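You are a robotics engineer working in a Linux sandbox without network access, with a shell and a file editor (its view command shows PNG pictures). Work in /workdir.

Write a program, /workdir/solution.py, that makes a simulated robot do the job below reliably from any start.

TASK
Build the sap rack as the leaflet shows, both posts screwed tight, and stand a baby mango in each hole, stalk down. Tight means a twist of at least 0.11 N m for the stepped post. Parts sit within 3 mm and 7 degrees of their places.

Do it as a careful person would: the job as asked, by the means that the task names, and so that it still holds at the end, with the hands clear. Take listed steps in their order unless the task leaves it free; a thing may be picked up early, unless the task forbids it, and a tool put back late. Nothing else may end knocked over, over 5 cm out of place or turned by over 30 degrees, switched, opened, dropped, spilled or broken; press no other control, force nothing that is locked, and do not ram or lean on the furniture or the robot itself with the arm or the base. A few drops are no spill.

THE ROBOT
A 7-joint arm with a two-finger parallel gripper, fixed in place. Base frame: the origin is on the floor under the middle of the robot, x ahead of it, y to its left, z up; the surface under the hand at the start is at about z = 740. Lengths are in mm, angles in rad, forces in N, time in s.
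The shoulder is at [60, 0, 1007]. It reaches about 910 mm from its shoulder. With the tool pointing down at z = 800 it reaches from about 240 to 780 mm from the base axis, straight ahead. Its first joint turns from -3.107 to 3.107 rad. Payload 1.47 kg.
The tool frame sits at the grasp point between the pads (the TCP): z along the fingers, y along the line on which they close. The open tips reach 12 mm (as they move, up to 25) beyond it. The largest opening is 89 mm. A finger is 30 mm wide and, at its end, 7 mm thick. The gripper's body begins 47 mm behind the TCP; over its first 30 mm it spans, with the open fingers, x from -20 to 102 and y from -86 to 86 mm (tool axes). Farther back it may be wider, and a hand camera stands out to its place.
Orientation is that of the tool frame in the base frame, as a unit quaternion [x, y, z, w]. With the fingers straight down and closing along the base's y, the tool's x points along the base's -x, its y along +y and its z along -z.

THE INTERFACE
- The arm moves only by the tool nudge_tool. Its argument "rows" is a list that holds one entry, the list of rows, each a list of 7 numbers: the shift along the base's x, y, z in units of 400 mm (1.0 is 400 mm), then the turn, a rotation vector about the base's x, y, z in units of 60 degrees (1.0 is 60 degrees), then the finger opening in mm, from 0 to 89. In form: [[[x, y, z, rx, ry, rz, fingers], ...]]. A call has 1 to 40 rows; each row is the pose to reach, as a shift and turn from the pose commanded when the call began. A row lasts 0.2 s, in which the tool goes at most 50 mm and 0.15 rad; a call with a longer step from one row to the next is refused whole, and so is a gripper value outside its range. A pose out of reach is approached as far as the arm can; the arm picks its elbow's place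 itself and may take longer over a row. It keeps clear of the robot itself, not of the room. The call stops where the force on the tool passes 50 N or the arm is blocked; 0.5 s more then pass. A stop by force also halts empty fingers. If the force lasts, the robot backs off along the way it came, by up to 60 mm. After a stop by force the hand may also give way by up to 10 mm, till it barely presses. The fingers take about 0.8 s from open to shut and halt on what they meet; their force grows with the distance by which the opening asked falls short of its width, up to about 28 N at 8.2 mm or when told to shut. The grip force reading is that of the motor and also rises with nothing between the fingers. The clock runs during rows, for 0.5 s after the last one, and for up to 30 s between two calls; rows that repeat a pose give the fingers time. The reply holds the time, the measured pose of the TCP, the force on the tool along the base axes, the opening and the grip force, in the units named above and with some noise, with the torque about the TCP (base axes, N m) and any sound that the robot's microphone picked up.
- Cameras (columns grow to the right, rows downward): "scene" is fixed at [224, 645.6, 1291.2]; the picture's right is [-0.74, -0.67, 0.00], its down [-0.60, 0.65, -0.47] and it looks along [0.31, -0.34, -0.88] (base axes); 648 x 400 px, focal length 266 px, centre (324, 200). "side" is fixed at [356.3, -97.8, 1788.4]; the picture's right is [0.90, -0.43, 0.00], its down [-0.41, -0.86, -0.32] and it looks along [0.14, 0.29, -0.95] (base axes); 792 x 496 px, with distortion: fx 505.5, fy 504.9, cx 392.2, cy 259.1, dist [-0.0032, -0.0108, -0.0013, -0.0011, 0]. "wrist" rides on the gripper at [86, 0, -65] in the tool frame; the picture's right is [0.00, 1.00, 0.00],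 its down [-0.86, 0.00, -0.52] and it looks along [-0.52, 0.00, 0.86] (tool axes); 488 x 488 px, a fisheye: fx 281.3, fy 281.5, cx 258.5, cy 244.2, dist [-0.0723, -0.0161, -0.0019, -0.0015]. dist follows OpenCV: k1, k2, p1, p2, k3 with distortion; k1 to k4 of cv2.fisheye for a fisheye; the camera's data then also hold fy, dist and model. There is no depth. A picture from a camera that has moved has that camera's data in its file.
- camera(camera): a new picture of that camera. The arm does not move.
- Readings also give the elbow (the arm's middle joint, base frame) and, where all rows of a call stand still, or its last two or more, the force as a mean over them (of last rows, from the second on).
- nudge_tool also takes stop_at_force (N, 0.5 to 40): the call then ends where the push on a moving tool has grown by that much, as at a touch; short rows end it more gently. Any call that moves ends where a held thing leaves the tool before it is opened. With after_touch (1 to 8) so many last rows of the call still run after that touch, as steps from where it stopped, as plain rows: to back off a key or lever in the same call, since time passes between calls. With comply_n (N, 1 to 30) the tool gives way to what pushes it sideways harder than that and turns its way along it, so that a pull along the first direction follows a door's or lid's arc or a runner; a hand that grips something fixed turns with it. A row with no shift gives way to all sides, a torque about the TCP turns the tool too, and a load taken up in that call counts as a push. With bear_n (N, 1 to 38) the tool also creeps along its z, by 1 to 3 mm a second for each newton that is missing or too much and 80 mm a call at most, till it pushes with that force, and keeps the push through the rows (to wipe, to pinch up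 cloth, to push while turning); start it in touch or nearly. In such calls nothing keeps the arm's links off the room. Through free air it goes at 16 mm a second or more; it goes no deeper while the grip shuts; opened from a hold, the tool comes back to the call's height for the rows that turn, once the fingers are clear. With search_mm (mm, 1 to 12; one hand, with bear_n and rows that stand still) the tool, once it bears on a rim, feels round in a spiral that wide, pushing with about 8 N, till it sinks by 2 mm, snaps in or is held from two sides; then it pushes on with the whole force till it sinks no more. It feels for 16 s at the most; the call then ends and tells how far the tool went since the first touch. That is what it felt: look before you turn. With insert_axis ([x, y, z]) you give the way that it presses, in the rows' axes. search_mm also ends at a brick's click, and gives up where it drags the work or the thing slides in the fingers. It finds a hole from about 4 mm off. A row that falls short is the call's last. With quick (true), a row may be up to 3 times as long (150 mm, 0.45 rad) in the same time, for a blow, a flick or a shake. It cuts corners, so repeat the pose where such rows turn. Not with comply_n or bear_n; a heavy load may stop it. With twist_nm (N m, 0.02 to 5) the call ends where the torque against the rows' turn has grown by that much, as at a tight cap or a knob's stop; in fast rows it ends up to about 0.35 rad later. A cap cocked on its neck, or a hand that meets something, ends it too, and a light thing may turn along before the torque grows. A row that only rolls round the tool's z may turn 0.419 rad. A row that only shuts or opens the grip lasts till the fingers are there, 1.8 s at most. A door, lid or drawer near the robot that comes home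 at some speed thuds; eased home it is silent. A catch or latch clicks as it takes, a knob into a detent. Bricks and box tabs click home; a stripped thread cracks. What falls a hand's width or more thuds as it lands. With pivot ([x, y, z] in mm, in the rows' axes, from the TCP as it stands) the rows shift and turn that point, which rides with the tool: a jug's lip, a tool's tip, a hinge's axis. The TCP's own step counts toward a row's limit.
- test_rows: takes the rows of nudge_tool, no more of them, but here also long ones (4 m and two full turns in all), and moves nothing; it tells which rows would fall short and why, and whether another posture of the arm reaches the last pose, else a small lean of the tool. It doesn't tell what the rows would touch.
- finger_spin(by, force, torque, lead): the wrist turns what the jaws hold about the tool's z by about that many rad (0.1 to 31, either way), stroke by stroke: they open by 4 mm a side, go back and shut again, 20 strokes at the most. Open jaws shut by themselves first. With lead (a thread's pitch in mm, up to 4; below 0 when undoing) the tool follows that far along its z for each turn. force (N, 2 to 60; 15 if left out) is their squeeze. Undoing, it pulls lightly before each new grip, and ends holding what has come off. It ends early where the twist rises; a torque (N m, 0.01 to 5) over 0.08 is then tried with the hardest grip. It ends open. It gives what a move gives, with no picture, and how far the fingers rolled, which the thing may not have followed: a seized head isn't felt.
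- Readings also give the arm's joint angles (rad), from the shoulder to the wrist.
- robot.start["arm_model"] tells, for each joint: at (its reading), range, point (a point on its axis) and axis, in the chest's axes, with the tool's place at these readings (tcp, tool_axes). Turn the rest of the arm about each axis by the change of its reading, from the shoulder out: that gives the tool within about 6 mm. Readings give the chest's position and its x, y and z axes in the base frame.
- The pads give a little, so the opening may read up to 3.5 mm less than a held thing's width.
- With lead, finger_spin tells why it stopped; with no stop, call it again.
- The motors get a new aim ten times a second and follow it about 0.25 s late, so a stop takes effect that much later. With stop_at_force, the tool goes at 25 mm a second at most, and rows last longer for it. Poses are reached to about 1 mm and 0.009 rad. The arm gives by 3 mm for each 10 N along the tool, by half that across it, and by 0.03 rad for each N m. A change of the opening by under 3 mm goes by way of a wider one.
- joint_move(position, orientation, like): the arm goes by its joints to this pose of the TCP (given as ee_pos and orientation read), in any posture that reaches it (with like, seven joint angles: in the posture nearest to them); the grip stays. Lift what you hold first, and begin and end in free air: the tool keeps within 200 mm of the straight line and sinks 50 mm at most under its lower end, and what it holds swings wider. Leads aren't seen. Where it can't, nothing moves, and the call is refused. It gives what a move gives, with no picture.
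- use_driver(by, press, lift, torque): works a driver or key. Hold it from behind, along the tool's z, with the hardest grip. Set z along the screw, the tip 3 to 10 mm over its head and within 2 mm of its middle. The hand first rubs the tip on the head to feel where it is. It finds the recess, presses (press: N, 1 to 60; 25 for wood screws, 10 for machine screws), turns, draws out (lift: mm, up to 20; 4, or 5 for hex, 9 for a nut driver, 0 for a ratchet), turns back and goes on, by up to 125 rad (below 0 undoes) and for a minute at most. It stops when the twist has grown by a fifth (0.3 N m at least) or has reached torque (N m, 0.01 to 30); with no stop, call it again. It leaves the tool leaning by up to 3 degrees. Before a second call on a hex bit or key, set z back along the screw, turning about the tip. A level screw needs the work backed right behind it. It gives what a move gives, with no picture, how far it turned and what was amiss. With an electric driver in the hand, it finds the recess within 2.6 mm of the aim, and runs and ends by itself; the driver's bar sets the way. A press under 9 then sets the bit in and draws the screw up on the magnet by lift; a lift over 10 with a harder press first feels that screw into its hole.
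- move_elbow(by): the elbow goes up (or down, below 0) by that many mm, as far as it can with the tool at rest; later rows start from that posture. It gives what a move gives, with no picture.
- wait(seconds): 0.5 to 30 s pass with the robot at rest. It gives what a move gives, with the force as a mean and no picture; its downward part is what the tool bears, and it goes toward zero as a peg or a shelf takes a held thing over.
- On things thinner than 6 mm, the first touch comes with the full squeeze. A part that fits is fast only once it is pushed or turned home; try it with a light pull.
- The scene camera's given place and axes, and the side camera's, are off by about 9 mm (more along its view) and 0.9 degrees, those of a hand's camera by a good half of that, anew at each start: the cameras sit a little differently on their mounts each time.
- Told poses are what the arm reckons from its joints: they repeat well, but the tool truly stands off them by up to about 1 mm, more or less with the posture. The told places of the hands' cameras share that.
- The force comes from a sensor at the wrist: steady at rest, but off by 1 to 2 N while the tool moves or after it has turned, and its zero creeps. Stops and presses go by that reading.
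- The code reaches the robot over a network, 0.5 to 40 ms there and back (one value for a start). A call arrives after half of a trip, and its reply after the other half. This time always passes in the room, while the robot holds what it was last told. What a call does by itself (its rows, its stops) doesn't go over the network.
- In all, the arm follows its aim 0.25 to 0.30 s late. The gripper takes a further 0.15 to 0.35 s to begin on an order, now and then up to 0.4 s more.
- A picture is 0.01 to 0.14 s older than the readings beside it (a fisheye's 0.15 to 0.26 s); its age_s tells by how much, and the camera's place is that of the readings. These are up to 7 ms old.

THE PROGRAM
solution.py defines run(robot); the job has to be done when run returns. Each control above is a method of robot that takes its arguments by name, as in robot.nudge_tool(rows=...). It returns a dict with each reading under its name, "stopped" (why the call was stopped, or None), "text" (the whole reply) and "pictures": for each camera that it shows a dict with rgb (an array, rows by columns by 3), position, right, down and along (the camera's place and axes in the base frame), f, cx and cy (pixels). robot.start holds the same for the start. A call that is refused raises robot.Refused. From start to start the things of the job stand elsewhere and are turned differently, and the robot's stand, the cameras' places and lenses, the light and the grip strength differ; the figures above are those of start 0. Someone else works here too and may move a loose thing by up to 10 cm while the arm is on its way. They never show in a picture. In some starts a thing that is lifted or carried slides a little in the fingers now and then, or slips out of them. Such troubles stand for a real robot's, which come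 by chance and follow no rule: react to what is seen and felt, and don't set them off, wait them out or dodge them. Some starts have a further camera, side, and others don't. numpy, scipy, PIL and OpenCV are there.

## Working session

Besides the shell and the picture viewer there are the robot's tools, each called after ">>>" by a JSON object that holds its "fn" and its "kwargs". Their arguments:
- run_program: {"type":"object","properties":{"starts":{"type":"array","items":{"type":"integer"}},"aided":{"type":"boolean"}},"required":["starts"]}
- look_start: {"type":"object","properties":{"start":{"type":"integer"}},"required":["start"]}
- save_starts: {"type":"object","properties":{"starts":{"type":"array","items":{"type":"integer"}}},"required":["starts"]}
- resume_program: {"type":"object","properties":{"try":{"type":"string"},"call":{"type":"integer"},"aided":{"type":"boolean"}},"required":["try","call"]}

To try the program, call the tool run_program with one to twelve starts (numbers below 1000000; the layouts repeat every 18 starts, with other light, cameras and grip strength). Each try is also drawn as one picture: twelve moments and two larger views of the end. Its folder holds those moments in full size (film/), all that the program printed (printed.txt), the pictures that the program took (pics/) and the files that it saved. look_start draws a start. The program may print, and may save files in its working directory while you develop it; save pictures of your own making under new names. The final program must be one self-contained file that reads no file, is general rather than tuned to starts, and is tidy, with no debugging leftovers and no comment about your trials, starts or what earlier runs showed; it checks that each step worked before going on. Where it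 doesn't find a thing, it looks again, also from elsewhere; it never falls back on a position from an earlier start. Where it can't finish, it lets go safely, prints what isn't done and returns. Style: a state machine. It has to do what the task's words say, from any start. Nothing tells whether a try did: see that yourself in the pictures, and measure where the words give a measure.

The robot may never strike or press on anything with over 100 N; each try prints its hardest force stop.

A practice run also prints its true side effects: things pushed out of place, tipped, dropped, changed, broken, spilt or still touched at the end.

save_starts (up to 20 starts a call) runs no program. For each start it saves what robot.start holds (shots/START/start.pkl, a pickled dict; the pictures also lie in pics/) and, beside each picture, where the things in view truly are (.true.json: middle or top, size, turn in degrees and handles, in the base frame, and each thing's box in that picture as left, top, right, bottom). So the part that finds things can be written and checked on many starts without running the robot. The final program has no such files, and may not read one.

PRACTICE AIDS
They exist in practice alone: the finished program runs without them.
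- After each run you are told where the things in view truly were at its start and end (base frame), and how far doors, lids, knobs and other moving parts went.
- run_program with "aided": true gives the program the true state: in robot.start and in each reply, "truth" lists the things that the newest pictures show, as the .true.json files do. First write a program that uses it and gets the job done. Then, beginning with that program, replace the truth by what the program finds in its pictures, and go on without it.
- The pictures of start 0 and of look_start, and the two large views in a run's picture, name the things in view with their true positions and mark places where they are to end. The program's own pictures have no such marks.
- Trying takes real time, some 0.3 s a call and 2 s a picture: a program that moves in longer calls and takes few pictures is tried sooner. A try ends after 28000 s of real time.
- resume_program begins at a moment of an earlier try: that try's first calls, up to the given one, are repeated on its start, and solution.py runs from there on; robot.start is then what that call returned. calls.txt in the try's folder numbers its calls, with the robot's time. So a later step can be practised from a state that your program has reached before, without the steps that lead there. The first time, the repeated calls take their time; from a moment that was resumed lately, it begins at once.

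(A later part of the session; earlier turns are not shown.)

```bash
cd /workdir && cat src/f_plan.py src/g_parts.py
```

```text
# ---------------------------------------------------------------- planning moves

WRIST_BOXES = [((-37, -52, -160), (37, 52, -100)), ((-58, -17, -125), (-35, 17, -85)), ((72, -16, -98), (106, 16, -62)),
               ((35, -12, -130), (80, 12, -90)), ((-42, -42, -290), (42, 42, -160))]


@lru_cache
def hand_balls(gap):
    """The hand, its camera and the wrist as rows of x, y, z and radius in the tool frame."""
    balls = []
    for low, high in np.array(hand_boxes(gap) + WRIST_BOXES, float):
        radius = (high - low).min() / 2
        ticks = [np.linspace(a + radius, b - radius, int((b - a) / (2 * radius) + 0.99)) for a, b in zip(low, high)]
        balls += [(*p, radius) for p in itertools.product(*ticks)] + [(*p, 0) for p in itertools.product(*zip(low, high))]
    return np.array(balls)


class World:
    """What is known to stand on the table. A thing in the hand is not among them."""

    def __init__(self):
        self.things = []

    def of(self, shape):
        return [thing for thing in self.things if thing.shape is shape]

    def room(self, centres, radii, skip=(), floor_credit=0.0):
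        """For each row of balls, its least distance to anything, up to 40 mm."""
        room = np.minimum(centres[..., 2] - radii - TABLE + floor_credit, 40)
        radii, centres = np.broadcast_to(radii, room.shape), centres.astype(np.float32)
        for thing in self.things:
            if thing not in skip:
                skin = place(thing.pose, thing.shape.skin)
                near = centres[..., 2] - radii < skin[:, 2].max() + 40
                near[near] = length(centres[near] - thing.middle) - radii[near] < thing.shape.size + 40
                credit = floor_credit * (thing.shape is BOARD) - thing.shape.berth
                room[near] = np.minimum(room[near], thing.distance(centres[near]) - radii[near] + credit)
        return room.min(-1)


@dataclass
class Visit:
    """A pose for the hand, the straight way out of it, and the posture at that way's end."""
    index: int
    tool: np.ndarray
    way: np.ndarray
    joints: np.ndarray
    cost: float

    @property
    def hover(self):
        return shifted(self.tool, self.way)


class Planner:
    LEAST_ROOM, AMPLE_ROOM, TRAVEL_ROOM = 3.5, 12.0, 25.0

    def __init__(self, kinematics, world):
        self.kinematics, self.world = kinematics, world
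        self.chance, self.whim = np.random.default_rng(0), 0.0

    def hand_room(self, tools, balls, skip=(), floor_credit=0.0):
        return self.world.room(place_each(tools, balls[:, :3]), balls[:, 3], skip, floor_credit)

    def arm_room(self, joints, balls):
        """The room that the forearm has among the things, and the hand beside the upper arm."""
        tools, points, _ = self.kinematics.forward(joints)
        shares = np.linspace(0, 1, 6)[:, None]
        upper, fore = (points[:, None, a] + shares * (points[:, None, b] - points[:, None, a]) for a, b in ((1, 3), (3, 5)))
        front = balls[balls[:, 2] > -150][::3]
        beside = length(place_each(tools, front[:, :3])[:, :, None] - upper[:, None]).min(2) - front[:, 3] - 60
        return np.minimum(self.world.room(fore[:, 1:], 58.0), beside.min(1))

    def cramp(self, room):
        return np.where(room < self.LEAST_ROOM, np.inf, (np.maximum(self.AMPLE_ROOM - room, 0) / 5) ** 2)

    def visits(self, tools, ways, costs, gap, near, skip=(), most=150):
        """Those of the poses that the hand can go straight into and out of, cheapest first."""
        ways, balls = np.broadcast_to(ways, (len(tools), 3)), hand_balls(round(gap))
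        costs = costs + self.whim * self.chance.random(len(tools))
        room = np.where(np.isfinite(costs) & self.kinematics.within_reach(tools), np.inf, 0)
        for share in (0, 0.08, 0.2, 0.4, 0.7, 1) if ways.any() else (0,):
            free = room >= self.LEAST_ROOM
            room[free] = np.minimum(room[free], self.hand_room(shifted(tools[free], share * ways[free]), balls, skip, 1.0))
        costs = costs + self.cramp(room)
        found = []
        for chosen in np.array_split(np.argsort(costs)[:np.isfinite(costs).sum()], range(most, 6 * most, most))[:-1]:
            if len(found) >= most // 10 or not len(chosen):
                break
            inner, strain = self.kinematics.postures(tools[chosen], near)
            outer, outer_strain = self.kinematics.solve(shifted(tools[chosen], ways[chosen]), inner, 14)
            total = costs[chosen] + np.maximum(strain, outer_strain) + self.cramp(self.arm_room(inner, balls) - 10)
            total += np.maximum(np.abs(outer - inner).max(1) - 0.5, 0) * 10
            found += [Visit(k, tools[k], ways[k], q, cost) for k, q, cost in zip(chosen, outer, total) if np.isfinite(cost)]
        return sorted(found, key=lambda visit: visit.cost)

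    def viewpoint(self, target, size, camera, near, taken):
        """Where to look at a place from: near, unhindered, and unlike the ways in `taken`."""
        ray = np.array([-np.sin(0.37), 0, np.cos(0.37)])
        choices = list(itertools.product(full_turn(30), (-1.05, -0.7, -0.35, 0, 0.3), (1, 1.35, 1.8)))
        tools = np.array([hand_down(target, yaw, pitch) @ pose(position=-camera[:3, 3] - ray * far * max(200, 1.25 * size))
                          for yaw, pitch, far in choices])
        sights = place_each(tools, camera[None, :3, 3]) - target
        hidden = self.world.room(target + sights * np.linspace(0.55, 1, 12)[:, None], 0.0) < 20
        costs = np.array([4 * (far - 1) for _, _, far in choices]) + 10 * hidden
        costs[self.hand_room(tools, hand_balls(89)) < 30] = np.inf
        for sight in taken:
            costs += 12 * np.maximum(0.65 - np.arccos(np.clip(unit(sights[:, 0]) @ unit(sight), -1, 1)), 0)
        visits = self.visits(tools, np.zeros(3), costs, 89, near, most=90)
        if not visits:
            raise Setback('a place cannot be looked at')
        return min(visits, key=lambda visit: visit.cost + 0.4 * length(visit.joints - near))

    def arcs(self, start, goal):
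        """Ever higher ways from one posture to another, each a list of postures."""
        yield [start, goal]
        postures = np.linspace(start, goal, int(np.abs(goal - start).max() / 1.1) + 2)
        tools = self.kinematics.forward(postures)[0]
        ends = tools[[0, -1], :3, 3] - self.kinematics.shoulder * [1, 1, 0]
        radius, bearing, z = np.linspace(*[(length(at[:2]), heading(at), at[2]) for at in ends], len(postures)).T
        for height, farthest in itertools.product(TABLE + np.array([150, 185, 220, 270, 340, 430]), (680, 540, 420)):
            out = np.clip(radius, 330, farthest)
            targets = np.column_stack([out * np.cos(bearing), out * np.sin(bearing), np.maximum(z, height)])
            targets[:, :2] += self.kinematics.shoulder[:2]
            moves = targets - tools[:, :3, 3]
            raised = self.kinematics.solve(shifted(tools, moves), postures, 12, turned=0)[0]
            yield [start, *raised[1:-1], goal]
            yield [start, *raised[int(length(moves[0]) < 15):len(raised) - int(length(moves[-1]) < 15)], goal]

    def route(self, start, goal, balls):
        """Postures to swing through from one posture to another, as low as is safe."""
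        best = (-np.inf, None)
        for corners in self.arcs(start, goal):
            path = np.vstack([np.linspace(a, b, int(np.abs(b - a).max() / 0.04) + 3) for a, b in zip(corners, corners[1:])])
            tools = self.kinematics.forward(path)[0]
            room = np.minimum(self.hand_room(tools, balls), self.arm_room(path, balls))
            from_ends = [room[k] + 0.2 * length(tools[:, :3, 3] - tools[k, :3, 3]) for k in (0, -1)]
            spare = np.min(room - np.minimum(self.TRAVEL_ROOM, np.minimum(*from_ends)))
            best = max(best, (spare, corners), key=lambda pair: pair[0])
            if spare > -3:
                break
        if best[0] < -12:
            raise Setback('there is no clear way for the arm')
        return [q for a, b in zip(best[1], best[1][1:]) for q in self.legs(a, b)]

    def legs(self, start, goal):
        """Halves a swing till the tool keeps near a straight line in each part."""
        at = self.kinematics.forward(np.linspace(start, goal, 9))[0][:, :3, 3]
        if length(at - np.linspace(at[0], at[-1], 9)).max() < 90 and at[:, 2].min() > min(at[0, 2], at[-1, 2]) - 25:
            return [goal]
        return self.legs(start, (start + goal) / 2) + self.legs((start + goal) / 2, goal)


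# ---------------------------------------------------------------- how each kind of part is held and where it goes

SEATS = ([(POST, (side * Rail.EYE_AT, 0, Tray.FLOOR)) for side in (-1, 1)]
         + [(rail, (0, 0, Tray.FLOOR + rail.seat)) for rail in (REST, GUIDE)]
         + [(MANGO, (k * Rail.PITCH, 0, 73.0)) for k in range(-2, 3)])


@dataclass
class Goal:
    """A pose at which to let a thing go: in a seat of the rack, or on the way to one."""
    pose: np.ndarray
    cost: float
    seat: np.ndarray = None


@dataclass
class Transfer:
    """How to take hold of a thing, and the pull on it if it is only to be drawn along."""
    thing: Thing
    pick: Visit
    hold: np.ndarray
    opening: float
    cost: float
    pull: np.ndarray = None


def loaded_balls(shape, hold, gap):
    """The hand together with a thing in it."""
    return np.vstack([hand_balls(round(gap)), np.column_stack([local(hold, shape.skin), np.ones(len(shape.skin))])])


def slanted_hold(thing, slant, roll, along, inset, depth, width, rise=0.0, skew=0.0):
    """A hold on a long thing, the fingers at `slant` to its axis and rolled from above about it.

    The point at `along` on the axis lies `inset` from the pads' middle and `depth` behind their tips.
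    """
    up = thing.pose[2, :3] if thing.axis[2] < 0.8 else np.array([0, 1.0, 0])
    frame = axes_pose(np.cross(up, UP), UP, along * UP) @ pose(turn([0, skew, 0]) @ turn(roll * UP)) @ pose(position=(0, rise, 0))
    c, s = np.cos(slant), np.sin(slant)
    return frame @ axes_pose([0, c, -s], [0, -s, -c], (0, 0, 0)) @ pose(position=(-inset, 0, depth - finger_reach(width)))


@dataclass
class Handling:
    """How a kind of part is held. A hold is the tool's pose in the part's frame."""
    width: float            # of the part between the pads
    opening: float          # of the fingers on the way to it
    release: float          # of the fingers when they let go
    lift: float             # the straight way up from where it lies
    drop: float             # the straight way down to its goal
    force: float = None     # of the grip, if the part cannot bear the full one
    DETOUR = 10.0

    def holds(self, thing):
        """Pairs of a hold and its cost; each also serves with the camera on the other side."""
        raise NotImplementedError

    def tugs(self, thing):
        """Like holds, but good enough only to draw the part along the table."""
        return []

    def seatings(self, hold, seat):
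        """The goals in a seat for a part in this hold."""
        raise NotImplementedError

    def resting_places(self, hold, thing, site):
        """Goals from which a part is easier to take up again."""
        return []


class PostHandling(Handling):
    def holds(self, thing):
        if thing.axis[2] < 0.8:
            return [(slanted_hold(thing, slant, roll, along, 0, (corner - 15 * abs(np.cos(slant))) / np.sin(slant), self.width),
                     3 * abs(roll) + (10 - corner) / 3 + 6 * (slant > 1.3))
                    for slant in degrees(40, 50, 60, 70, 90, 115, 135) for roll in degrees(-20, 0, 20)
                    for along in (48, 62) for corner in (6.5, 8.5)]
        above = [(slanted_hold(thing, 0, roll, 70, 0, finger_reach(self.width), self.width), 0) for roll in full_turn(15, 180)]
        return above + [(slanted_hold(thing, slant, roll, along, 0, 9, self.width), 1)
                        for slant in degrees(25, 45, 60, 72) for roll in full_turn(15) for along in (55, 68)]

    def seatings(self, hold, seat):
        return [Goal(seat @ flat_pose((0, 0, 0), yaw), 0, seat) for yaw in full_turn(30) if hold[2, 2] < -0.98]

    def resting_places(self, hold, thing, site):
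        floors = [site.rack.pose @ pose(position=(x, 0, Tray.FLOOR)) for x in (-90, 0, 90)]
        goals = [Goal(floor @ flat_pose((0, 0, 0), yaw), self.DETOUR) for floor in floors for yaw in full_turn(20)]
        if thing.axis[2] < 0.8:
            goals += [Goal(floors[1] @ flat_pose((0, 0, 0), yaw) @ laid_level(thing), 2 * self.DETOUR) for yaw in (0, np.pi)]
        return goals


class RailHandling(Handling):
    def holds(self, thing):
        return [(hand_down((x, 0, z), 0), abs(x) / 15 + (z - 17) / 3) for x in (0, -38, 38, -90, 90) for z in (17, 21, 25)]

    def seatings(self, hold, seat):
        return [Goal(way, 0, seat) for way in (seat, seat @ HALF_TURN)]


class MangoHandling(Handling):
    SEAT_POINT, LEAN, FINGER_ROOM = np.array([3.0, 0, -43.0]), 0.025, 4.6

    def holds(self, thing):
        return [(slanted_hold(thing, slant, roll, -3 if slant < 1.6 else -8, 7 if slant < 1.6 else -7, 8.5, self.width, rise),
                 4 * abs(roll) + rise / 3 + abs(slant - 1.0))
                for slant in degrees(35, 42, 50, 58, 66, 74, 84, 105, 125, 140) for roll in degrees(-30, -15, 0, 15, 30)
                for rise in (0, 3, 6)]

    def tugs(self, thing):
        return [(slanted_hold(thing, slant, roll, along, 7 * np.sign(np.cos(slant)), 8.5, self.width, rise, skew),
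                 4 * abs(roll) + 5 * abs(skew) + abs(along + 5) / 15 + rise / 3)
                for slant in degrees(35, 50, 65, 80, 100, 115, 130, 145) for roll in degrees(*range(-30, 31, 10))
                for skew in degrees(*range(-36, 37, 12)) for along in (-25, -5, 15) for rise in (0, 3, 6)]

    def seatings(self, hold, seat):
        if hold[2, 2] > 0:
            return []
        upright = pose(turn([0, self.LEAN, 0]), self.SEAT_POINT[2] * UP) @ pose(position=-self.SEAT_POINT)
        balls = hand_balls(round(self.width))
        lowest = np.min(place(upright @ hold, balls[:, :3])[:, 2] - balls[:, 3], where=length(balls[:, :3]) < 45, initial=99)
        plate = Tray.FLOOR + GUIDE.seat + Rail.PLATE - SEATS[-1][1][2]
        fall = max(plate + self.FINGER_ROOM - lowest, 0)
        return [Goal(seat @ flat_pose((fall + more) * UP, yaw) @ upright, max(fall + more - 30, 0) / 2.5, seat)
                for yaw in full_turn(15) for more in (0, 7) if fall + more < 45]

    def resting_places(self, hold, thing, site):
        goals = []
        for x, y, yaw in itertools.product((-360, 360), (-100, 0, 100), full_turn(30)):
            rest = site.board.pose @ flat_pose((x, y, BOARD.height), yaw) @ laid_level(thing)
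            outward = (rest[:3, 3] - site.shoulder) * [1, 1, 0]
            goals.append(Goal(rest, self.DETOUR + max(length(outward) - 480, 0) / 50 + 2 * (1 + rest[:3, 2] @ unit(outward))))
        return goals


def laid_level(thing):
    """A lying thing's pose on a level surface, with the same side up as it has now."""
    rest = STANCES[thing.shape][-1].rest
    roll = heading(rest[2, :2]) - heading(thing.pose[2, :2])
    return rest @ pose(turn(roll * UP))


HANDLING = {POST: PostHandling(width=20, opening=46, release=40, lift=70, drop=45),
            REST: RailHandling(width=56, opening=76, release=72, lift=125, drop=110),
            GUIDE: RailHandling(width=78, opening=89, release=89, lift=70, drop=50),
            MANGO: MangoHandling(width=52, opening=74, release=58, lift=85, drop=90, force=10.0)}


class Site:
    """The rack on its board, and the transfers that build it up."""

    def __init__(self, planner, rack):
        self.planner, self.world, self.rack = planner, planner.world, rack
        self.shoulder = planner.kinematics.shoulder
        self.board = Thing(BOARD, flat_pose([*rack.at[:2], TABLE], heading(rack.pose[:3, 0])))

    def open_seats(self):
        """The shapes still missing, in the leaflet's order, with their seats."""
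        seats = [(shape, self.rack.pose @ pose(position=at)) for shape, at in SEATS]
        return [(shape, seat) for shape, seat in seats
                if not any(rider.shape is shape and length(rider.at - seat[:3, 3]) < 30 for rider in self.rack.riders)]

    def picks(self, thing, holds, opening, near):
        """The visits at which a thing can be gripped in one of these holds."""
        handling = HANDLING[thing.shape]
        pairs = [(thing.pose @ hold @ way, cost) for hold, cost in holds for way in (pose(), HALF_TURN)]
        if not pairs:
            return []
        tools, costs = (np.array(column, float) for column in zip(*pairs))
        ways = unit(UP - tools[:, :3, 1] * tools[:, 2:3, 1]) * handling.lift
        shut_room = self.planner.hand_room(tools, hand_balls(round(handling.width)), [thing], 1.0)
        costs[shut_room < Planner.LEAST_ROOM] = np.inf
        return self.planner.visits(tools, ways, costs, opening, near)

    def placing(self, thing, hold, near, seated):
        """The best visit and goal for a thing in this hold: in a seat, or else at a resting place."""
        handling = HANDLING[thing.shape]
        if seated:
            goals = [goal for shape, seat in self.open_seats() if shape is thing.shape for goal in handling.seatings(hold, seat)]
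        else:
            goals = handling.resting_places(hold, thing, self)
        if not goals:
            return None
        poses, costs = np.array([goal.pose for goal in goals]), np.array([goal.cost for goal in goals], float)
        if not seated:
            below = self.rack if thing.shape is POST else self.board
            costs += 8 * (length(poses[:, :3, 3] - thing.came_from) < 30)
            costs += self.planner.cramp(self.world.room(place_each(poses, thing.shape.skin), 12.0, [thing, below], 40))
        visits = self.planner.visits(poses @ hold, handling.drop * UP, costs, handling.release, near, [thing], most=40)
        return (visits[0], goals[visits[0].index]) if visits else None

    def transfer(self, thing, near):
        """The cheapest way to bring a thing to its seat, or else nearer to that; None if there is none."""
        handling = HANDLING[thing.shape]
        picks, best = self.picks(thing, handling.holds(thing), handling.opening, near), None
        for seated, least in ((True, 3), (False, Handling.DETOUR)):
            tried = []
            for pick in picks:
                hold = inverse(thing.pose) @ pick.tool
                if len(tried) > 20 or best and pick.cost + least > best.cost:
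                    break
                if any(length(turn_between(hold, other)) < 0.1 for other in tried) or seated and not handling.seatings(hold, pose()):
                    continue
                tried.append(hold)
                placing = self.placing(thing, hold, pick.joints, seated)
                if placing and (not best or pick.cost + placing[0].cost < best.cost):
                    best = Transfer(thing, pick, hold, handling.opening, pick.cost + placing[0].cost)
        return best or self.haul(thing, near)

    def haul(self, thing, near):
        """A way to draw a thing along the table toward the robot."""
        inward = unit((self.shoulder - thing.at) * [1, 1, 0])
        pulls = [turn(side * UP) @ inward * far + 11 * UP for far in (110, 70) for side in degrees(0, 25, -25, 50, -50)]
        for pick in self.picks(thing, HANDLING[thing.shape].tugs(thing), 84, near)[:10]:
            hold = inverse(thing.pose) @ pick.tool
            for pull in pulls:
                tools = np.array([shifted(pick.tool, pull * share + 11 * UP * (1 - share)) for share in (0.3, 0.6, 1)])
                if self.planner.hand_room(tools, loaded_balls(thing.shape, hold, 84), [thing, self.board]).min() > 5:
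                    return Transfer(thing, pick, hold, 84, pick.cost + 3 * Handling.DETOUR, pull)
        return None
```

```bash
cd /workdir && cat src/h_job.py hooks.py build.sh ed.py
```

```text
# ---------------------------------------------------------------- the job

class Job:
    """The state machine. Each state does one step, checks it and returns the next state."""
    MOST_SETBACKS, MOST_ROUNDS, SURE = 25, 45, 0.6

    def __init__(self, robot):
        self.arm, self.world = Arm(robot), World()
        self.kinematics = Kinematics(robot.start)
        self.planner = Planner(self.kinematics, self.world)
        self.fixtures = [Thing(Slab(65, 65, 330), pose(position=[*self.kinematics.shoulder[:2], TABLE]))]
        self.fixtures += [Thing(Slab(40, 40, 90), pose(position=picture['position'] - 30 * UP))
                          for name, picture in robot.start['pictures'].items() if name != 'wrist']
        self.site = self.thing = self.plan = self.goal = None
        self.hold = None            # while a thing is in the hand, the tool's pose in its frame
        self.way_out = None         # while the hand is down among things, the pose that it came from
        self.views = []
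        self.setbacks = self.rounds = self.surveys = self.searches = 0

    def run(self):
        state = self.survey
        while state:
            try:
                state = state()
            except Setback as setback:
                print(f'Setback: {setback}.')
                self.setbacks += 1
                self.planner.whim += 1.5
                state = self.recover if self.setbacks < self.MOST_SETBACKS else self.give_up if state != self.give_up else None

    # ------------------------------------------------------------ moving and looking

    def travel(self, visit):
        gap = round(self.arm.gap)
        balls = hand_balls(gap) if self.hold is None else loaded_balls(self.thing.shape, self.hold, gap)
        for joints in self.planner.route(self.arm.joints, visit.joints, balls):
            self.expect(self.arm.swing(self.kinematics.forward(joints[None])[0][0], joints))

    def expect(self, stopped):
        if stopped:
            raise Setback(f'a move ended early ({stopped})')

    def look_from(self, tools):
        """Pictures from those of the poses that the hand can take."""
        views = []
        for tool in tools:
            for visit in self.planner.visits(tool[None], np.zeros(3), np.zeros(1), 89, self.arm.joints):
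                self.travel(visit)
                views.append(self.arm.look())
        return views

    def look_at(self, targets, size):
        """A picture of each place, each from another side."""
        views = []
        for target in targets:
            taken = [view.pose[:3, 3] - target for view in views]
            self.travel(self.planner.viewpoint(target, size, self.arm.camera, self.arm.joints, taken))
            views.append(self.arm.look())
        return views

    def back_out(self):
        if self.way_out is not None:
            goal, self.way_out = self.way_out, None
            self.expect(self.arm.shift(goal[:3, 3] - self.arm.pose[:3, 3], step=12))

    def follow_rack(self, views, extra=()):
        """Fits the rack anew, as it is loose and may have shifted."""
        rack = self.site.rack
        fit([rack], views, [held_near(rack.pose, 3, 0.001, 0.01, 0.3)], (6, 3, 2), self.world.things + list(extra))

    def loose(self, shape):
        return [thing for thing in self.world.of(shape) if thing not in self.site.rack.riders]

    def missing(self, shape):
        return sum(kind is shape for kind, _ in self.site.open_seats()) - len(self.loose(shape))

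    def take_stock(self, views, centre, half, shapes, least):
        """Adds to the world the parts of these shapes that are still missing and show in the pictures."""
        chart = Chart(views, centre, half, 3)
        allowed = (length(chart.xy - self.kinematics.shoulder[:2]) < 950) & (length(chart.xy - self.kinematics.shoulder[:2]) > 200)
        for shape in shapes:
            if self.missing(shape) > 0:
                taken = np.zeros_like(allowed)
                for thing in self.world.things:
                    if thing.shape in (shape, LEAFLET):
                        taken |= thing.distance(np.dstack([chart.xy, np.full(allowed.shape, thing.middle[2] + 1)])) < 5
                self.world.things += discover(shape, chart, allowed & ~taken, self.world.things, self.missing(shape), least)

    # ------------------------------------------------------------ states: finding things

    def survey(self):
        """Sweeps the table from high above for the tray and the rails."""
        self.surveys += 1
        if self.surveys > 3:
            return self.give_up
        shoulder, height = self.kinematics.shoulder * [1, 1, 0], TABLE + 340
        self.site, self.world.things = None, self.fixtures + [Thing(Slab(1200, 1200, 275), pose(position=TABLE * UP))]
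        self.arm.opening = 89.0
        self.expect(self.arm.shift(max(height - self.arm.pose[2, 3], 0) * UP))
        bearings = degrees(-55, -20, 15, 50, 85) if self.surveys == 1 else degrees(*range(-130, 140, 32))
        bearings = bearings[::-1] if self.arm.pose[1, 3] > shoulder[1] else bearings
        self.views = self.look_from([hand_down(shoulder + turn(a * UP) @ [400, 0, height], a + np.pi, -0.5) for a in bearings])
        chart = Chart(self.views, shoulder, 950, 5)
        allowed = length(chart.xy - shoulder[:2]) < 850
        found = [STANCES[shape][0].candidates(chart, TABLE + 8, allowed, 1) for shape in (TRAY, REST, GUIDE)]
        if not all(found):
            return self.survey
        rack, *rails = [candidates[0][1] for candidates in found]
        if local(rack.pose, shoulder)[1] > 0:
            rack.pose = rack.pose @ HALF_TURN
        self.site = Site(self.planner, rack)
        unseen = Thing(Slab(340, 100, 270), self.site.board.pose @ pose(position=(0, 305, 0)))
        self.world.things = self.fixtures + [rack, *rails, unseen]
        return self.calibrate

    def calibrate(self):
        """Finds how the camera really sits on the hand, from near views of the rails and the tray."""
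        rack, things = self.site.rack, self.world.of(REST) + self.world.of(GUIDE) + [self.site.rack]
        stands = [((-60, -10, 182), 0, 0), ((-100, 20, 172), -np.pi / 2, -0.7), ((0, -30, 192), -np.pi / 2, 0),
                  ((100, 20, 172), -np.pi / 2, -0.7), ((60, -10, 182), np.pi, 0)]
        views = self.look_from([rack.pose @ hand_down(*stand) for stand in stands])
        fit(things[:2], views, [held_near(rail.pose, 30, 0.15) for rail in things[:2]], (16, 12, 8, 4, 2), mount=self.arm.mount)
        settle(rack, views, (), (12, 8, 4))
        fit(things, views + self.views, [resting_prior(thing) for thing in things], (3, 2, 2), mount=self.arm.mount)
        if len(views) < 4 or min(likeness(thing, views, ()) for thing in things) < self.SURE:
            self.arm.mount.correction = pose()
            return self.survey
        self.arm.mount.known = True
        self.views += views
        return self.map_out

    def map_out(self):
        """Finds what must be kept clear of, and the posts and the mangoes."""
        self.site = Site(self.planner, self.site.rack)
        board, unseen = self.site.board, self.world.things.pop()
        chart = Chart(self.views, board.at, 800, 5)
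        x, y, _ = np.moveaxis(local(board.pose, np.dstack([chart.xy, chart.xy[..., 0] * 0])), -1, 0)
        leaflet = discover(LEAFLET, chart, (y > BOARD.half[1] - 10) & (np.abs(x) < 500), [], 1, 0.75)
        shirts = discover(SHIRTS, chart, np.abs(x) > BOARD.half[0] + 80, [], 1, 0.3)
        beyond = Thing(Slab(1000, 150, 400), board.pose @ pose(position=(0, 600, 0)))
        self.world.things += [board, beyond] + (leaflet or [unseen]) + shirts
        self.take_stock(self.views, board.at, 660, (MANGO, POST), 0.5)
        return self.search if self.missing(MANGO) > 0 or self.missing(POST) > 0 else self.choose

    def search(self):
        """Looks all round the rack for parts that are missing, from other sides each time."""
        self.searches += 1
        spots = [(420, -80), (360, 200), (0, 150), (-360, 200), (-450, -60), (0, -120)]
        views = []
        for x, y in spots if self.searches % 2 else spots[::-1]:
            try:
                views += self.look_at([place(self.site.board.pose, (x, y, 20))], 230)
            except Setback:
                continue
        self.take_stock(views, self.site.board.at, 720, (REST, GUIDE, MANGO, POST), 0.5)
        return self.choose

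    def choose(self):
        """Takes the leaflet's next step, with the part that is easiest to bring there."""
        self.rounds += 1
        seats = self.site.open_seats()
        if not seats:
            return self.inspect
        loose = sorted(self.loose(seats[0][0]), key=lambda thing: length(thing.at - self.kinematics.shoulder))
        if self.rounds > self.MOST_ROUNDS or not loose and self.searches > 5:
            return self.give_up
        if not loose:
            return self.search
        costs = {}
        for thing in loose:
            plan = self.site.transfer(thing, self.arm.joints)
            costs[thing] = (plan.cost if plan else 60) + 6 * thing.setbacks
            if costs[thing] < 8:
                break
        self.thing = min(costs, key=costs.get)
        return self.locate

    def locate(self):
        """Looks closely at the chosen part, and round about it if it is not where it was."""
        thing, others = self.thing, self.world.things
        self.arm.opening = 89.0
        self.arm.fingers(89, rows=1)
        self.views = self.look_at([thing.middle] * 2, thing.shape.size)
        was = thing.middle
        if settle(thing, self.views, others) < self.SURE:
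            self.world.things.remove(thing)
            self.take_stock(self.views, was, thing.shape.size + 220, (thing.shape,), self.SURE)
            return self.choose
        self.plan = self.site.transfer(thing, self.arm.joints)
        if not self.plan:
            raise Setback(f'the {thing.shape.name} cannot be reached')
        return self.grasp

    # ------------------------------------------------------------ states: taking and carrying

    def grasp(self):
        """Goes down to the part, making sure on the way that it is still there, and grips it."""
        thing, plan, handling = self.thing, self.plan, HANDLING[self.thing.shape]
        self.arm.fingers(plan.opening, rows=1)
        self.travel(plan.pick)
        self.way_out = plan.pick.hover
        for share in (0.55, 0):
            self.views.append(self.arm.look())
            fit([thing], self.views, [resting_prior(thing)], (3, 2), self.world.things)
            if likeness(thing, self.views[-1:], self.world.things) < 0.75 * self.SURE:
                raise Setback(f'the {thing.shape.name} is not where it was')
            tool = pose(plan.pick.tool[:3, :3], place(thing.pose, plan.hold[:3, 3]))
            self.expect(self.arm.move(shifted(tool, share * plan.pick.way), step=8 if share else 3, stop_at_force=5))
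        if handling.force:
            self.arm.pinch(handling.width + 2 if plan.pull is None else plan.opening - 6, handling.force)
        else:
            self.arm.fingers(0, rows=4)
        self.world.things.remove(thing)
        self.hold, thing.came_from = inverse(thing.pose) @ self.arm.pose, thing.at
        if not self.grips():
            raise Setback(f'the fingers missed the {thing.shape.name}')
        if plan.pull is not None:
            return self.haul
        self.back_out()
        return self.carry

    def grips(self):
        return self.arm.squeeze > 2.5 and self.arm.gap > 0.6 * HANDLING[self.thing.shape].width

    def haul(self):
        """Draws a far part nearer along the table."""
        pull = self.plan.pull
        self.way_out = shifted(self.way_out, pull)
        self.arm.shift(pull[2] * UP, step=4)
        self.arm.shift(pull * [1, 1, 0], step=5, stop_at_force=5)
        self.arm.shift(-pull[2] * UP, step=1.5, stop_at_force=2.5)
        self.let_go(self.plan.opening)
        return self.locate

    def see_in_hand(self):
        """Measures how the part sits in the fingers now. Gives the picture."""
        thing, view = self.thing, self.arm.look()
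        expected = view.tool @ inverse(self.hold)
        fitted = []
        for slide, swing in [(0, 0), (0, 0.25), (0, -0.25), (12, 0), (0, 0.55), (0, -0.55)] if self.grips() else []:
            thing.pose = shifted(view.tool @ pose(turn([0, swing, 0])) @ inverse(self.hold), -slide * UP)
            weights = np.diag(1 / np.array([6, 1, 6, 0.02, 0.15, 0.02])) @ np.kron(np.eye(2), view.tool[:3, :3].T)
            fit([thing], [view], [(thing.pose, weights)], (14, 7, 4, 3), self.world.things)
            fitted.append((likeness(thing, [view], self.world.things), thing.pose))
            if fitted[-1][0] > 0.8:
                break
        thing.likeness, thing.pose = max(fitted, key=lambda pair: pair[0], default=(0, expected))
        if thing.likeness < 0.7 * self.SURE:
            thing.pose = expected
            raise Setback(f'the {thing.shape.name} is not seen in the fingers')
        self.hold = inverse(thing.pose) @ view.tool
        return view

    def carry(self):
        """Brings the part over its goal, planning anew if it has slid in the fingers."""
        thing = self.thing
        self.see_in_hand()
        for _ in range(3):
            planned = self.hold
            options = [self.site.placing(thing, planned, self.arm.joints, seated) for seated in (True, False)]
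            if not any(options):
                break
            visit, self.goal = min(filter(None, options), key=lambda option: option[0].cost)
            self.travel(visit)
            view = self.see_in_hand()
            if length(planned[:3, 3] - self.hold[:3, 3]) < 2.5 and length(turn_between(planned, self.hold)) < 0.07:
                self.aim(view, visit.way)
                return self.set_down if self.goal.seat is None else {POST: self.screw, MANGO: self.stand}.get(thing.shape, self.slip_on)
        raise Setback(f'the {thing.shape.name} cannot be brought to its place')

    def aim(self, view, way):
        """Sets the part right above its goal, going by the picture."""
        rack = self.site.rack
        on_rack = inverse(rack.pose) @ self.goal.pose
        if self.goal.seat is not None:
            fit([rack], [view], [held_near(rack.pose, 0.3, 0.0005, 0.001, 0.2)], (3, 2), self.world.things + [self.thing])
        self.goal.pose = rack.pose @ on_rack
        self.expect(self.arm.move(shifted(self.goal.pose, way) @ self.hold, step=5))
        self.way_out = self.arm.pose

    # ------------------------------------------------------------ states: putting parts in

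    def above_goal(self):
        return (self.arm.pose @ inverse(self.hold))[2, 3] - self.goal.pose[2, 3]

    def lower(self, free, beyond=4.0):
        """Goes down to `free` mm above the goal, then slowly on till the part touches."""
        if not self.arm.shift((free - self.above_goal()) * UP, step=5, stop_at_force=4):
            self.arm.shift(-(self.above_goal() + beyond) * UP, step=1.6, stop_at_force=2.5)
        if not self.grips():
            raise Setback(f'the {self.thing.shape.name} slipped out')

    def let_go(self, opening):
        self.thing.pose = self.arm.pose @ inverse(self.hold)
        self.world.things.append(self.thing)
        self.hold = None
        self.arm.fingers(opening, rows=4)
        self.back_out()

    def set_down(self):
        """Rests the part where it is easier to take up again."""
        self.lower(8)
        self.let_go(HANDLING[self.thing.shape].opening)
        return self.locate

    def screw(self):
        """Feels the post onto its stud and screws it tight."""
        self.lower(16, beyond=0)
        if self.above_goal() > 6:
            self.arm.follow([self.arm.pose] * 3, bear_n=6, search_mm=5)
        if not 0.5 < self.above_goal() < 6:
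            raise Setback('the post did not find its stud')
        self.thing.pose = self.arm.pose @ inverse(self.hold)
        centred = hand_down(place(self.thing.pose, (0, 0, 70)), heading(-self.arm.pose[:3, 0]))
        self.arm.fingers(32)
        self.arm.move(centred, step=3)
        self.hold = inverse(self.thing.pose) @ self.arm.pose
        self.way_out = shifted(centred, 60 * UP)
        tight = any('torque' in (self.arm.call('finger_spin', by=25, force=20, torque=0.2, lead=1.0) or '') for _ in range(4))
        self.let_go(HANDLING[POST].release)
        if not tight:
            raise Setback('the post did not come tight')
        return self.check

    def slip_on(self):
        """Lowers a rail over the posts, feeling round if an eye lands on one."""
        self.lower(HANDLING[self.thing.shape].drop - 24)
        for _ in range(3):
            if self.above_goal() < 3:
                self.let_go(HANDLING[self.thing.shape].release)
                return self.check
            before = self.above_goal()
            self.arm.follow([self.arm.pose] * 3, bear_n=4, search_mm=3)
            if self.above_goal() > before - 1.5:
                break
            self.lower(self.above_goal())
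        raise Setback(f'the {self.thing.shape.name} did not go down over the posts')

    def stand(self):
        """Lowers a mango into its hole as far as the fingers can go, and lets it slide home."""
        self.lower(12, beyond=0)
        if self.above_goal() > 4:
            raise Setback('the mango met something on its way into the hole')
        self.let_go(self.arm.gap + 7)
        self.thing.pose = pose(self.thing.pose[:3, :3], self.goal.seat[:3, 3])
        return self.check

    # ------------------------------------------------------------ states: checking and ending

    def in_place(self, thing, seat):
        return length(thing.at - seat[:3, 3]) < 3 and angle_between(thing.axis, seat[:3, 2]) < np.radians(5)

    def check(self):
        """Looks whether the part sits in its place, and where the rack is now."""
        thing, rack = self.thing, self.site.rack
        seat = inverse(rack.pose) @ self.goal.seat
        self.arm.fingers(89, rows=1)
        ends = [place(rack.pose, (x, 0, 40)) for x in sorted((-150, 150), key=lambda x: abs(x - seat[0, 3]))]
        self.views = self.look_at([thing.middle] * 2 if thing.shape is MANGO else ends, 150)
        self.follow_rack(self.views)
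        seat = rack.pose @ seat
        fit([thing], self.views, [held_near(thing.pose, 5, 0.1, 0.3)], (8, 4, 2), self.world.things)
        if likeness(thing, self.views, self.world.things) < self.SURE or not self.in_place(thing, seat):
            raise Setback(f'the {thing.shape.name} does not sit right')
        if thing.shape is not MANGO:
            thing.pose = seat
        rack.riders.append(thing)
        self.follow_rack(self.views)
        self.planner.whim = 0.0
        return self.choose

    def inspect(self):
        print('The sap rack is built, with a mango standing in each hole.')
        return None

    def recover(self):
        """Gets the hand clear after a setback, and takes the work up again."""
        if self.thing:
            self.thing.setbacks += 1
        if self.hold is not None and not self.grips():
            self.let_go(HANDLING[self.thing.shape].opening)
        self.back_out()
        if self.hold is not None:
            return self.carry
        return self.choose if self.arm.mount.known else self.survey

    def give_up(self):
        missing = [shape.name for shape, _ in self.site.open_seats()] if self.site else ['everything']
        print('Not done. Still to be put in place:', ', '.join(missing))
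        return None


def run(robot):
    Job(robot).run()


# ================================================================ development hooks
import time as _time, pickle as _pickle, builtins as _b, traceback as _tb
np.set_printoptions(precision=1, suppress=True, linewidth=200)
_f = open('log.txt', 'a'); _N = {'calls': 0, 'pics': 0, 'truth': [], 'job': None}
def note(*a): _b.print(*a, file=_f, flush=True)
def print(*a): note('PRINT', *a); _b.print(*[str(x)[:110] for x in a])
def _tr(thing):
    c = {REST: (0, 0, 9), GUIDE: (0, 0, 9), TRAY: (0, 0, 8), POST: (0, 0, 51), LEAFLET: (0, 96.5, 132.5)}.get(thing.shape, (0, 0, 0))
    c = place(thing.pose, c); name = {LEAFLET: 'sap rack leaflet'}.get(thing.shape, thing.shape.name)
    k = 2 if thing.shape in (POST, MANGO) else 0; d = thing.pose[:3, k] * (-1 if thing.shape is MANGO else 1)
    s = f'{name[-6:]} {c} y{np.degrees(heading(d)):.1f} e{np.degrees(np.arcsin(d[2])):.1f} lk{thing.likeness:.2f}'
    T = [t for t in _N['truth'] if t['name'] == name]
    if T:
        t = min(T, key=lambda t: length(t['centre'] - c))
        s += f" | err {c - t['centre']} true y{t['yaw']:.0f} t{t['tilt']}"
    return s
class _Robot:
    def __init__(s, r): s.r, s.start, s.Refused = r, r.start, r.Refused
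    def __getattr__(s, name):
        def f(**k):
            _N['calls'] += 1; o = {a: b for a, b in k.items() if a not in ('rows', 'like', 'position', 'orientation', 'camera', 'seconds')}
            try: r = getattr(s.r, name)(**k)
            except s.Refused as e: note(f'  #{_N["calls"]} {name} REFUSED', e, k if name == 'joint_move' else ''); raise
            if r.get('truth'): _N['truth'] = r['truth']
            if name == 'camera':
                _N['pics'] += 1; j = _N['job']; c = dict(r['pictures']['wrist']); c['rgb'] = cv2.imencode('.png', c['rgb'])[1]
                _pickle.dump(dict(cam=c, tool=j.arm.pose, gap=j.arm.gap, mount=j.arm.mount.correction, truth=r.get('truth'), hold=j.hold, thing=j.thing and (j.thing.shape.name, j.thing.pose),
                    things=[(t.shape.name, t.pose) for t in j.world.things]), open(f'p{_N["pics"]:03d}.pkl', 'wb'))
                note(f'  #{_N["calls"]} pic {_N["pics"]}')
            elif name != 'wait':
                x = {a: b for a, b in r.items() if a not in _KEYS and not a.startswith('stopped')}
                like = f' dq{np.abs(np.array(k["like"]) - r["joint angles"]).max():.2f} J{np.array(r["joint angles"])}' if name == 'joint_move' else ''
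                note(f'  #{_N["calls"]} {name[:6]} t{r["time"]:.0f} {np.array(r["ee_pos"])} F{np.array(r.get("mean force", r["contact_force"]))} g{r["finger_gap"]}/{r["gripper_force"]}{like}', o or '', r['stopped'] or '', x or '')
            return r
        return f
_KEYS = ['stopped', 'text', 'time', 'ee_pos', 'orientation', 'contact_force', 'wrist_torque', 'finger_gap', 'gripper_force', 'joint angles', 'elbow', 'chest position', 'chest axes', 'pictures', 'truth', 'mean force', "joints allow a turn about the tool's z of"]
def _wrap(name):
    f = getattr(Job, name)
    def g(self, *a, **k):
        t0 = _time.process_time()
        if name not in ('see_in_hand', 'aim'): note(f'== {name} after #{_N["calls"]}')
        try: return f(self, *a, **k)
        finally:
            if name in ('survey', 'calibrate', 'map_out', 'search'):
                note('   mount', self.arm.mount.correction[:3, 3], np.degrees(turn_between(pose(), self.arm.mount.correction)))
                for t in self.world.things:
                    if t.shape.name != 'slab' or t.shape is SHIRTS: note('   ', _tr(t))
            elif name in ('locate', 'see_in_hand', 'check', 'grasp', 'straighten'):
                note(f'   >{name}', _tr(self.thing))
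                if name == 'locate' and self.plan: note(f'   plan cost {self.plan.cost:.1f} slant {np.degrees(np.arccos(-self.plan.hold[2, 2])):.0f} roll {np.degrees(np.arcsin(self.plan.pick.tool[2, 1])):.0f} cam {self.plan.hold[2, 0] < 0} pull {self.plan.pull}')
                if name == 'see_in_hand' and self.hold is not None: X = inverse(self.hold); note('   inhand', X[:3, 3], np.degrees(turn_between(inverse(self.plan.hold), X)))
                if name == 'check': note('   >rack', _tr(self.site.rack), 'local', local(self.site.rack.pose, self.thing.at), np.degrees(self.thing.axis[:2]))
            elif name == 'aim': note('   goal', self.goal.pose[:3, 3], _tr(self.site.rack))
            if _time.process_time() - t0 > 8: note(f'   cpu {_time.process_time() - t0:.0f}s')
    setattr(Job, name, g)
for _n in 'survey calibrate map_out search choose locate grasp haul see_in_hand carry aim set_down screw slip_on stand check inspect recover give_up straighten put_back refind_rack'.split():
    if hasattr(Job, _n): _wrap(_n)
def run(robot):
    j = _N['job'] = Job(_Robot(robot))
    try: j.run()
    except Exception: note(_tb.format_exc()); _b.print('CRASH', _tb.format_exc()[-400:])
    note('END', _N['calls'], 'calls', _N['pics'], 'pics', j.setbacks, 'setbacks', f'cpu {_time.process_time():.0f}')
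#!/bin/bash
cd /workdir; cat src/[a-z]_*.py > core.py; cat core.py hooks.py > solution.py; python3 -c "import core"
def sub(f,a,b):
    f='/workdir/src/'+[x for x in __import__('os').listdir('/workdir/src') if x.startswith(f)][0]
    s=open(f).read(); assert s.count(a)==1,(f,s.count(a),a); open(f,'w').write(s.replace(a,b))
```

```bash
cd /workdir && sed -n 80,130p runs/014_start0/log.txt | cut -c1-330; ls runs/014_start0 | head -30
```

```text
  #58 nudge_ t84 [657.4 135.  825.5] F[-0.5 -0.4  0. ] g31.6/0.1   
  #59 nudge_ t85 [655.8 134.3 825.5] F[ 0.2  0.  -0.2] g31.6/0.1   
  #60 finger t147 [656.7 135.3 824.4] F[ 0.4 -0.3  0. ] g31.6/0.0 {'by': 25, 'force': 20, 'torque': 0.2, 'lead': 1.0}  {'fingers rolled': 17.453, 'strokes': 7}
  #61 finger t171 [656.  135.2 824.3] F[-0.1  0.2  0.3] g31.6/0.0 {'by': 25, 'force': 20, 'torque': 0.2, 'lead': 1.0} the twist at the wrist rose to the torque asked for {'fingers rolled': 1.1, 'strokes': 3}
  #62 nudge_ t172 [656.  135.2 824.3] F[-0.1  0.2  0.3] g39.6/0.1   
  #63 nudge_ t174 [655.7 134.6 885.6] F[0.  0.3 0.3] g39.6/0.0   
== check after #63
  #64 nudge_ t176 [655.7 134.6 885.5] F[0.1 0.3 0.3] g88.8/0.0   
  #65 joint_ t177 [608.8 188.2 911.9] F[-0.1  0.1  0.6] g88.8/0.0 dq0.01 J[ 0.4  0.4 -0.   1.7  0.   1.1  1.4]   
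  #67 pic 17
  #68 joint_ t179 [391.  395.2 911.7] F[-0.4  0.8  0. ] g88.8/0.1 dq0.02 J[ 0.8  0.2  0.   2.  -0.   1.   1.4]   
  #70 pic 18
   >check d post [655.8 137.6 807.6] y-98.7 e83.5 lk0.96 | err [-0.2  1.6  4.6] true y-34 t0
   >rack p tray [508.9 282.8 756.5] y-45.1 e-0.0 lk0.96 | err [-0.1 -0.2  0.5] true y-45 t0 local [203.1   6.3   8.5] [-1.  -6.5]
PRINT Setback: the stepped post does not sit right.
== recover after #70
== choose after #70
== locate after #70
  #71 nudge_ t182 [391.2 395.  911.8] F[-0.1  0.5  0.2] g88.8/0.1   
  #72 joint_ t184 [644.5 120.7 918.2] F[0.2 0.  0.3] g88.8/0.1 dq0.01 J[ 0.2  0.3 -0.1  1.8  0.4  0.8  2. ]   
  #74 pic 19
  #75 joint_ t188 [628.1 186.7 907.7] F[0.1 0.4 0.1] g88.8/0.1 dq0.04 J[ 0.5  0.5 -0.1  1.6 -0.4  1.   1.7]   
  #77 pic 20
   >locate d post [654.7 132.9 801.7] y-121.6 e84.1 lk0.73 | err [-1.3 -3.1 -1.3] true y-34 t0
   plan cost 0.5 slant 0 roll -2 cam False pull None
== grasp after #77
  #78 nudge_ t191 [628.8 186.1 907.7] F[0.1 0.2 0.2] g46.1/0.0   
  #79 joint_ t192 [628.6 186.3 925. ] F[0.1 0.2 0. ] g46.1/0.1 dq0.00 J[ 0.5  0.4 -0.1  1.6 -0.4  1.1  1.7]   
  #80 joint_ t193 [652.  131.6 925.2] F[0.1 0.2 0.1] g46.1/0.0 dq0.01 J[ 0.2  0.4 -0.   1.6  0.1  1.   2. ]   
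  #81 joint_ t194 [652.1 131.7 891. ] F[0.1 0.  0.2] g46.1/0.0 dq0.02 J[ 0.2  0.5 -0.   1.6  0.1  1.   2. ]   
  #83 pic 21
  #84 nudge_ t198 [654.2 133.2 858.5] F[ 0.1  0.1 -0.1] g46.1/0.1 {'stop_at_force': 5}  
  #86 pic 22
  #87 nudge_ t202 [655.1 134.4 822.6] F[-0.2 -0.1  0.2] g46.1/0.1 {'stop_at_force': 5}  
  #88 nudge_ t204 [655.  134.4 822.8] F[ 0.1 -0.1  0.4] g21.1/27.8   
  #89 nudge_ t206 [652.9 131.7 889.3] F[-1.   1.2 -8.9] g21.6/27.9   
   >grasp d post [655.5 134.2 803.3] y-115.5 e89.2 lk0.73 | err [  1.5   2.2 -66.7] true y-29 t9
== carry after #89
  #91 pic 23
   >see_in_hand d post [653.7 131.5 868.7] y111.8 e81.0 lk0.92 | err [-0.3 -0.5 -1.3] true y-29 t9
   inhand [12.7 -2.1 70.3] [ 2.5 12.2 -1.2]
  #92 joint_ t208 [593.4 190.8 882.6] F[ 22.8 -24.4   0.9] g23.2/28.6 dq0.05 J[ 0.3  0.3 -0.   2.   0.2  0.7  2.4]   
  #94 pic 24
   >see_in_hand d post [584.1 200.9 855.2] y89.1 e81.5 lk0.96 | err [-0.9 -1.1 -0.8] true y-31 t9
   inhand [22.2 -5.3 68. ] [ 5.  19.7 -2. ]
  #95 joint_ t211 [573.3 216.3 891.2] F[-0.3  0.6 -7.5] g22.4/28.2 dq0.24 J[ 0.4  0.2 -0.   2.1  0.3  0.6  2.2]  the force on the tool passed its limit at 58 N (the readings are from after the stop); the commanded pose is now the measured one {'stops so far': '1, the hardest at 58 N'}
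PRINT Setback: a move ended early (the force on the tool passed its limit at 58 N (the readings are from after the stop); the commanded pose is now the measured one).
== recover after #95
== carry after #95
  #97 pic 25
   >see_in_hand d post [573.3 214.6 869.1] y100.3 e80.5 lk1.00 | err [-0.7 -1.4  0.1] true y-17 t10
calls.txt
film
film.png
log.txt
p001.pkl
p002.pkl
p003.pkl
p004.pkl
p005.pkl
p006.pkl
p007.pkl
p008.pkl
p009.pkl
p010.pkl
p011.pkl
p012.pkl
p013.pkl
p014.pkl
p015.pkl
p016.pkl
p017.pkl
p018.pkl
p019.pkl
p020.pkl
p021.pkl
p022.pkl
p023.pkl
p024.pkl
p025.pkl
p026.pkl
```

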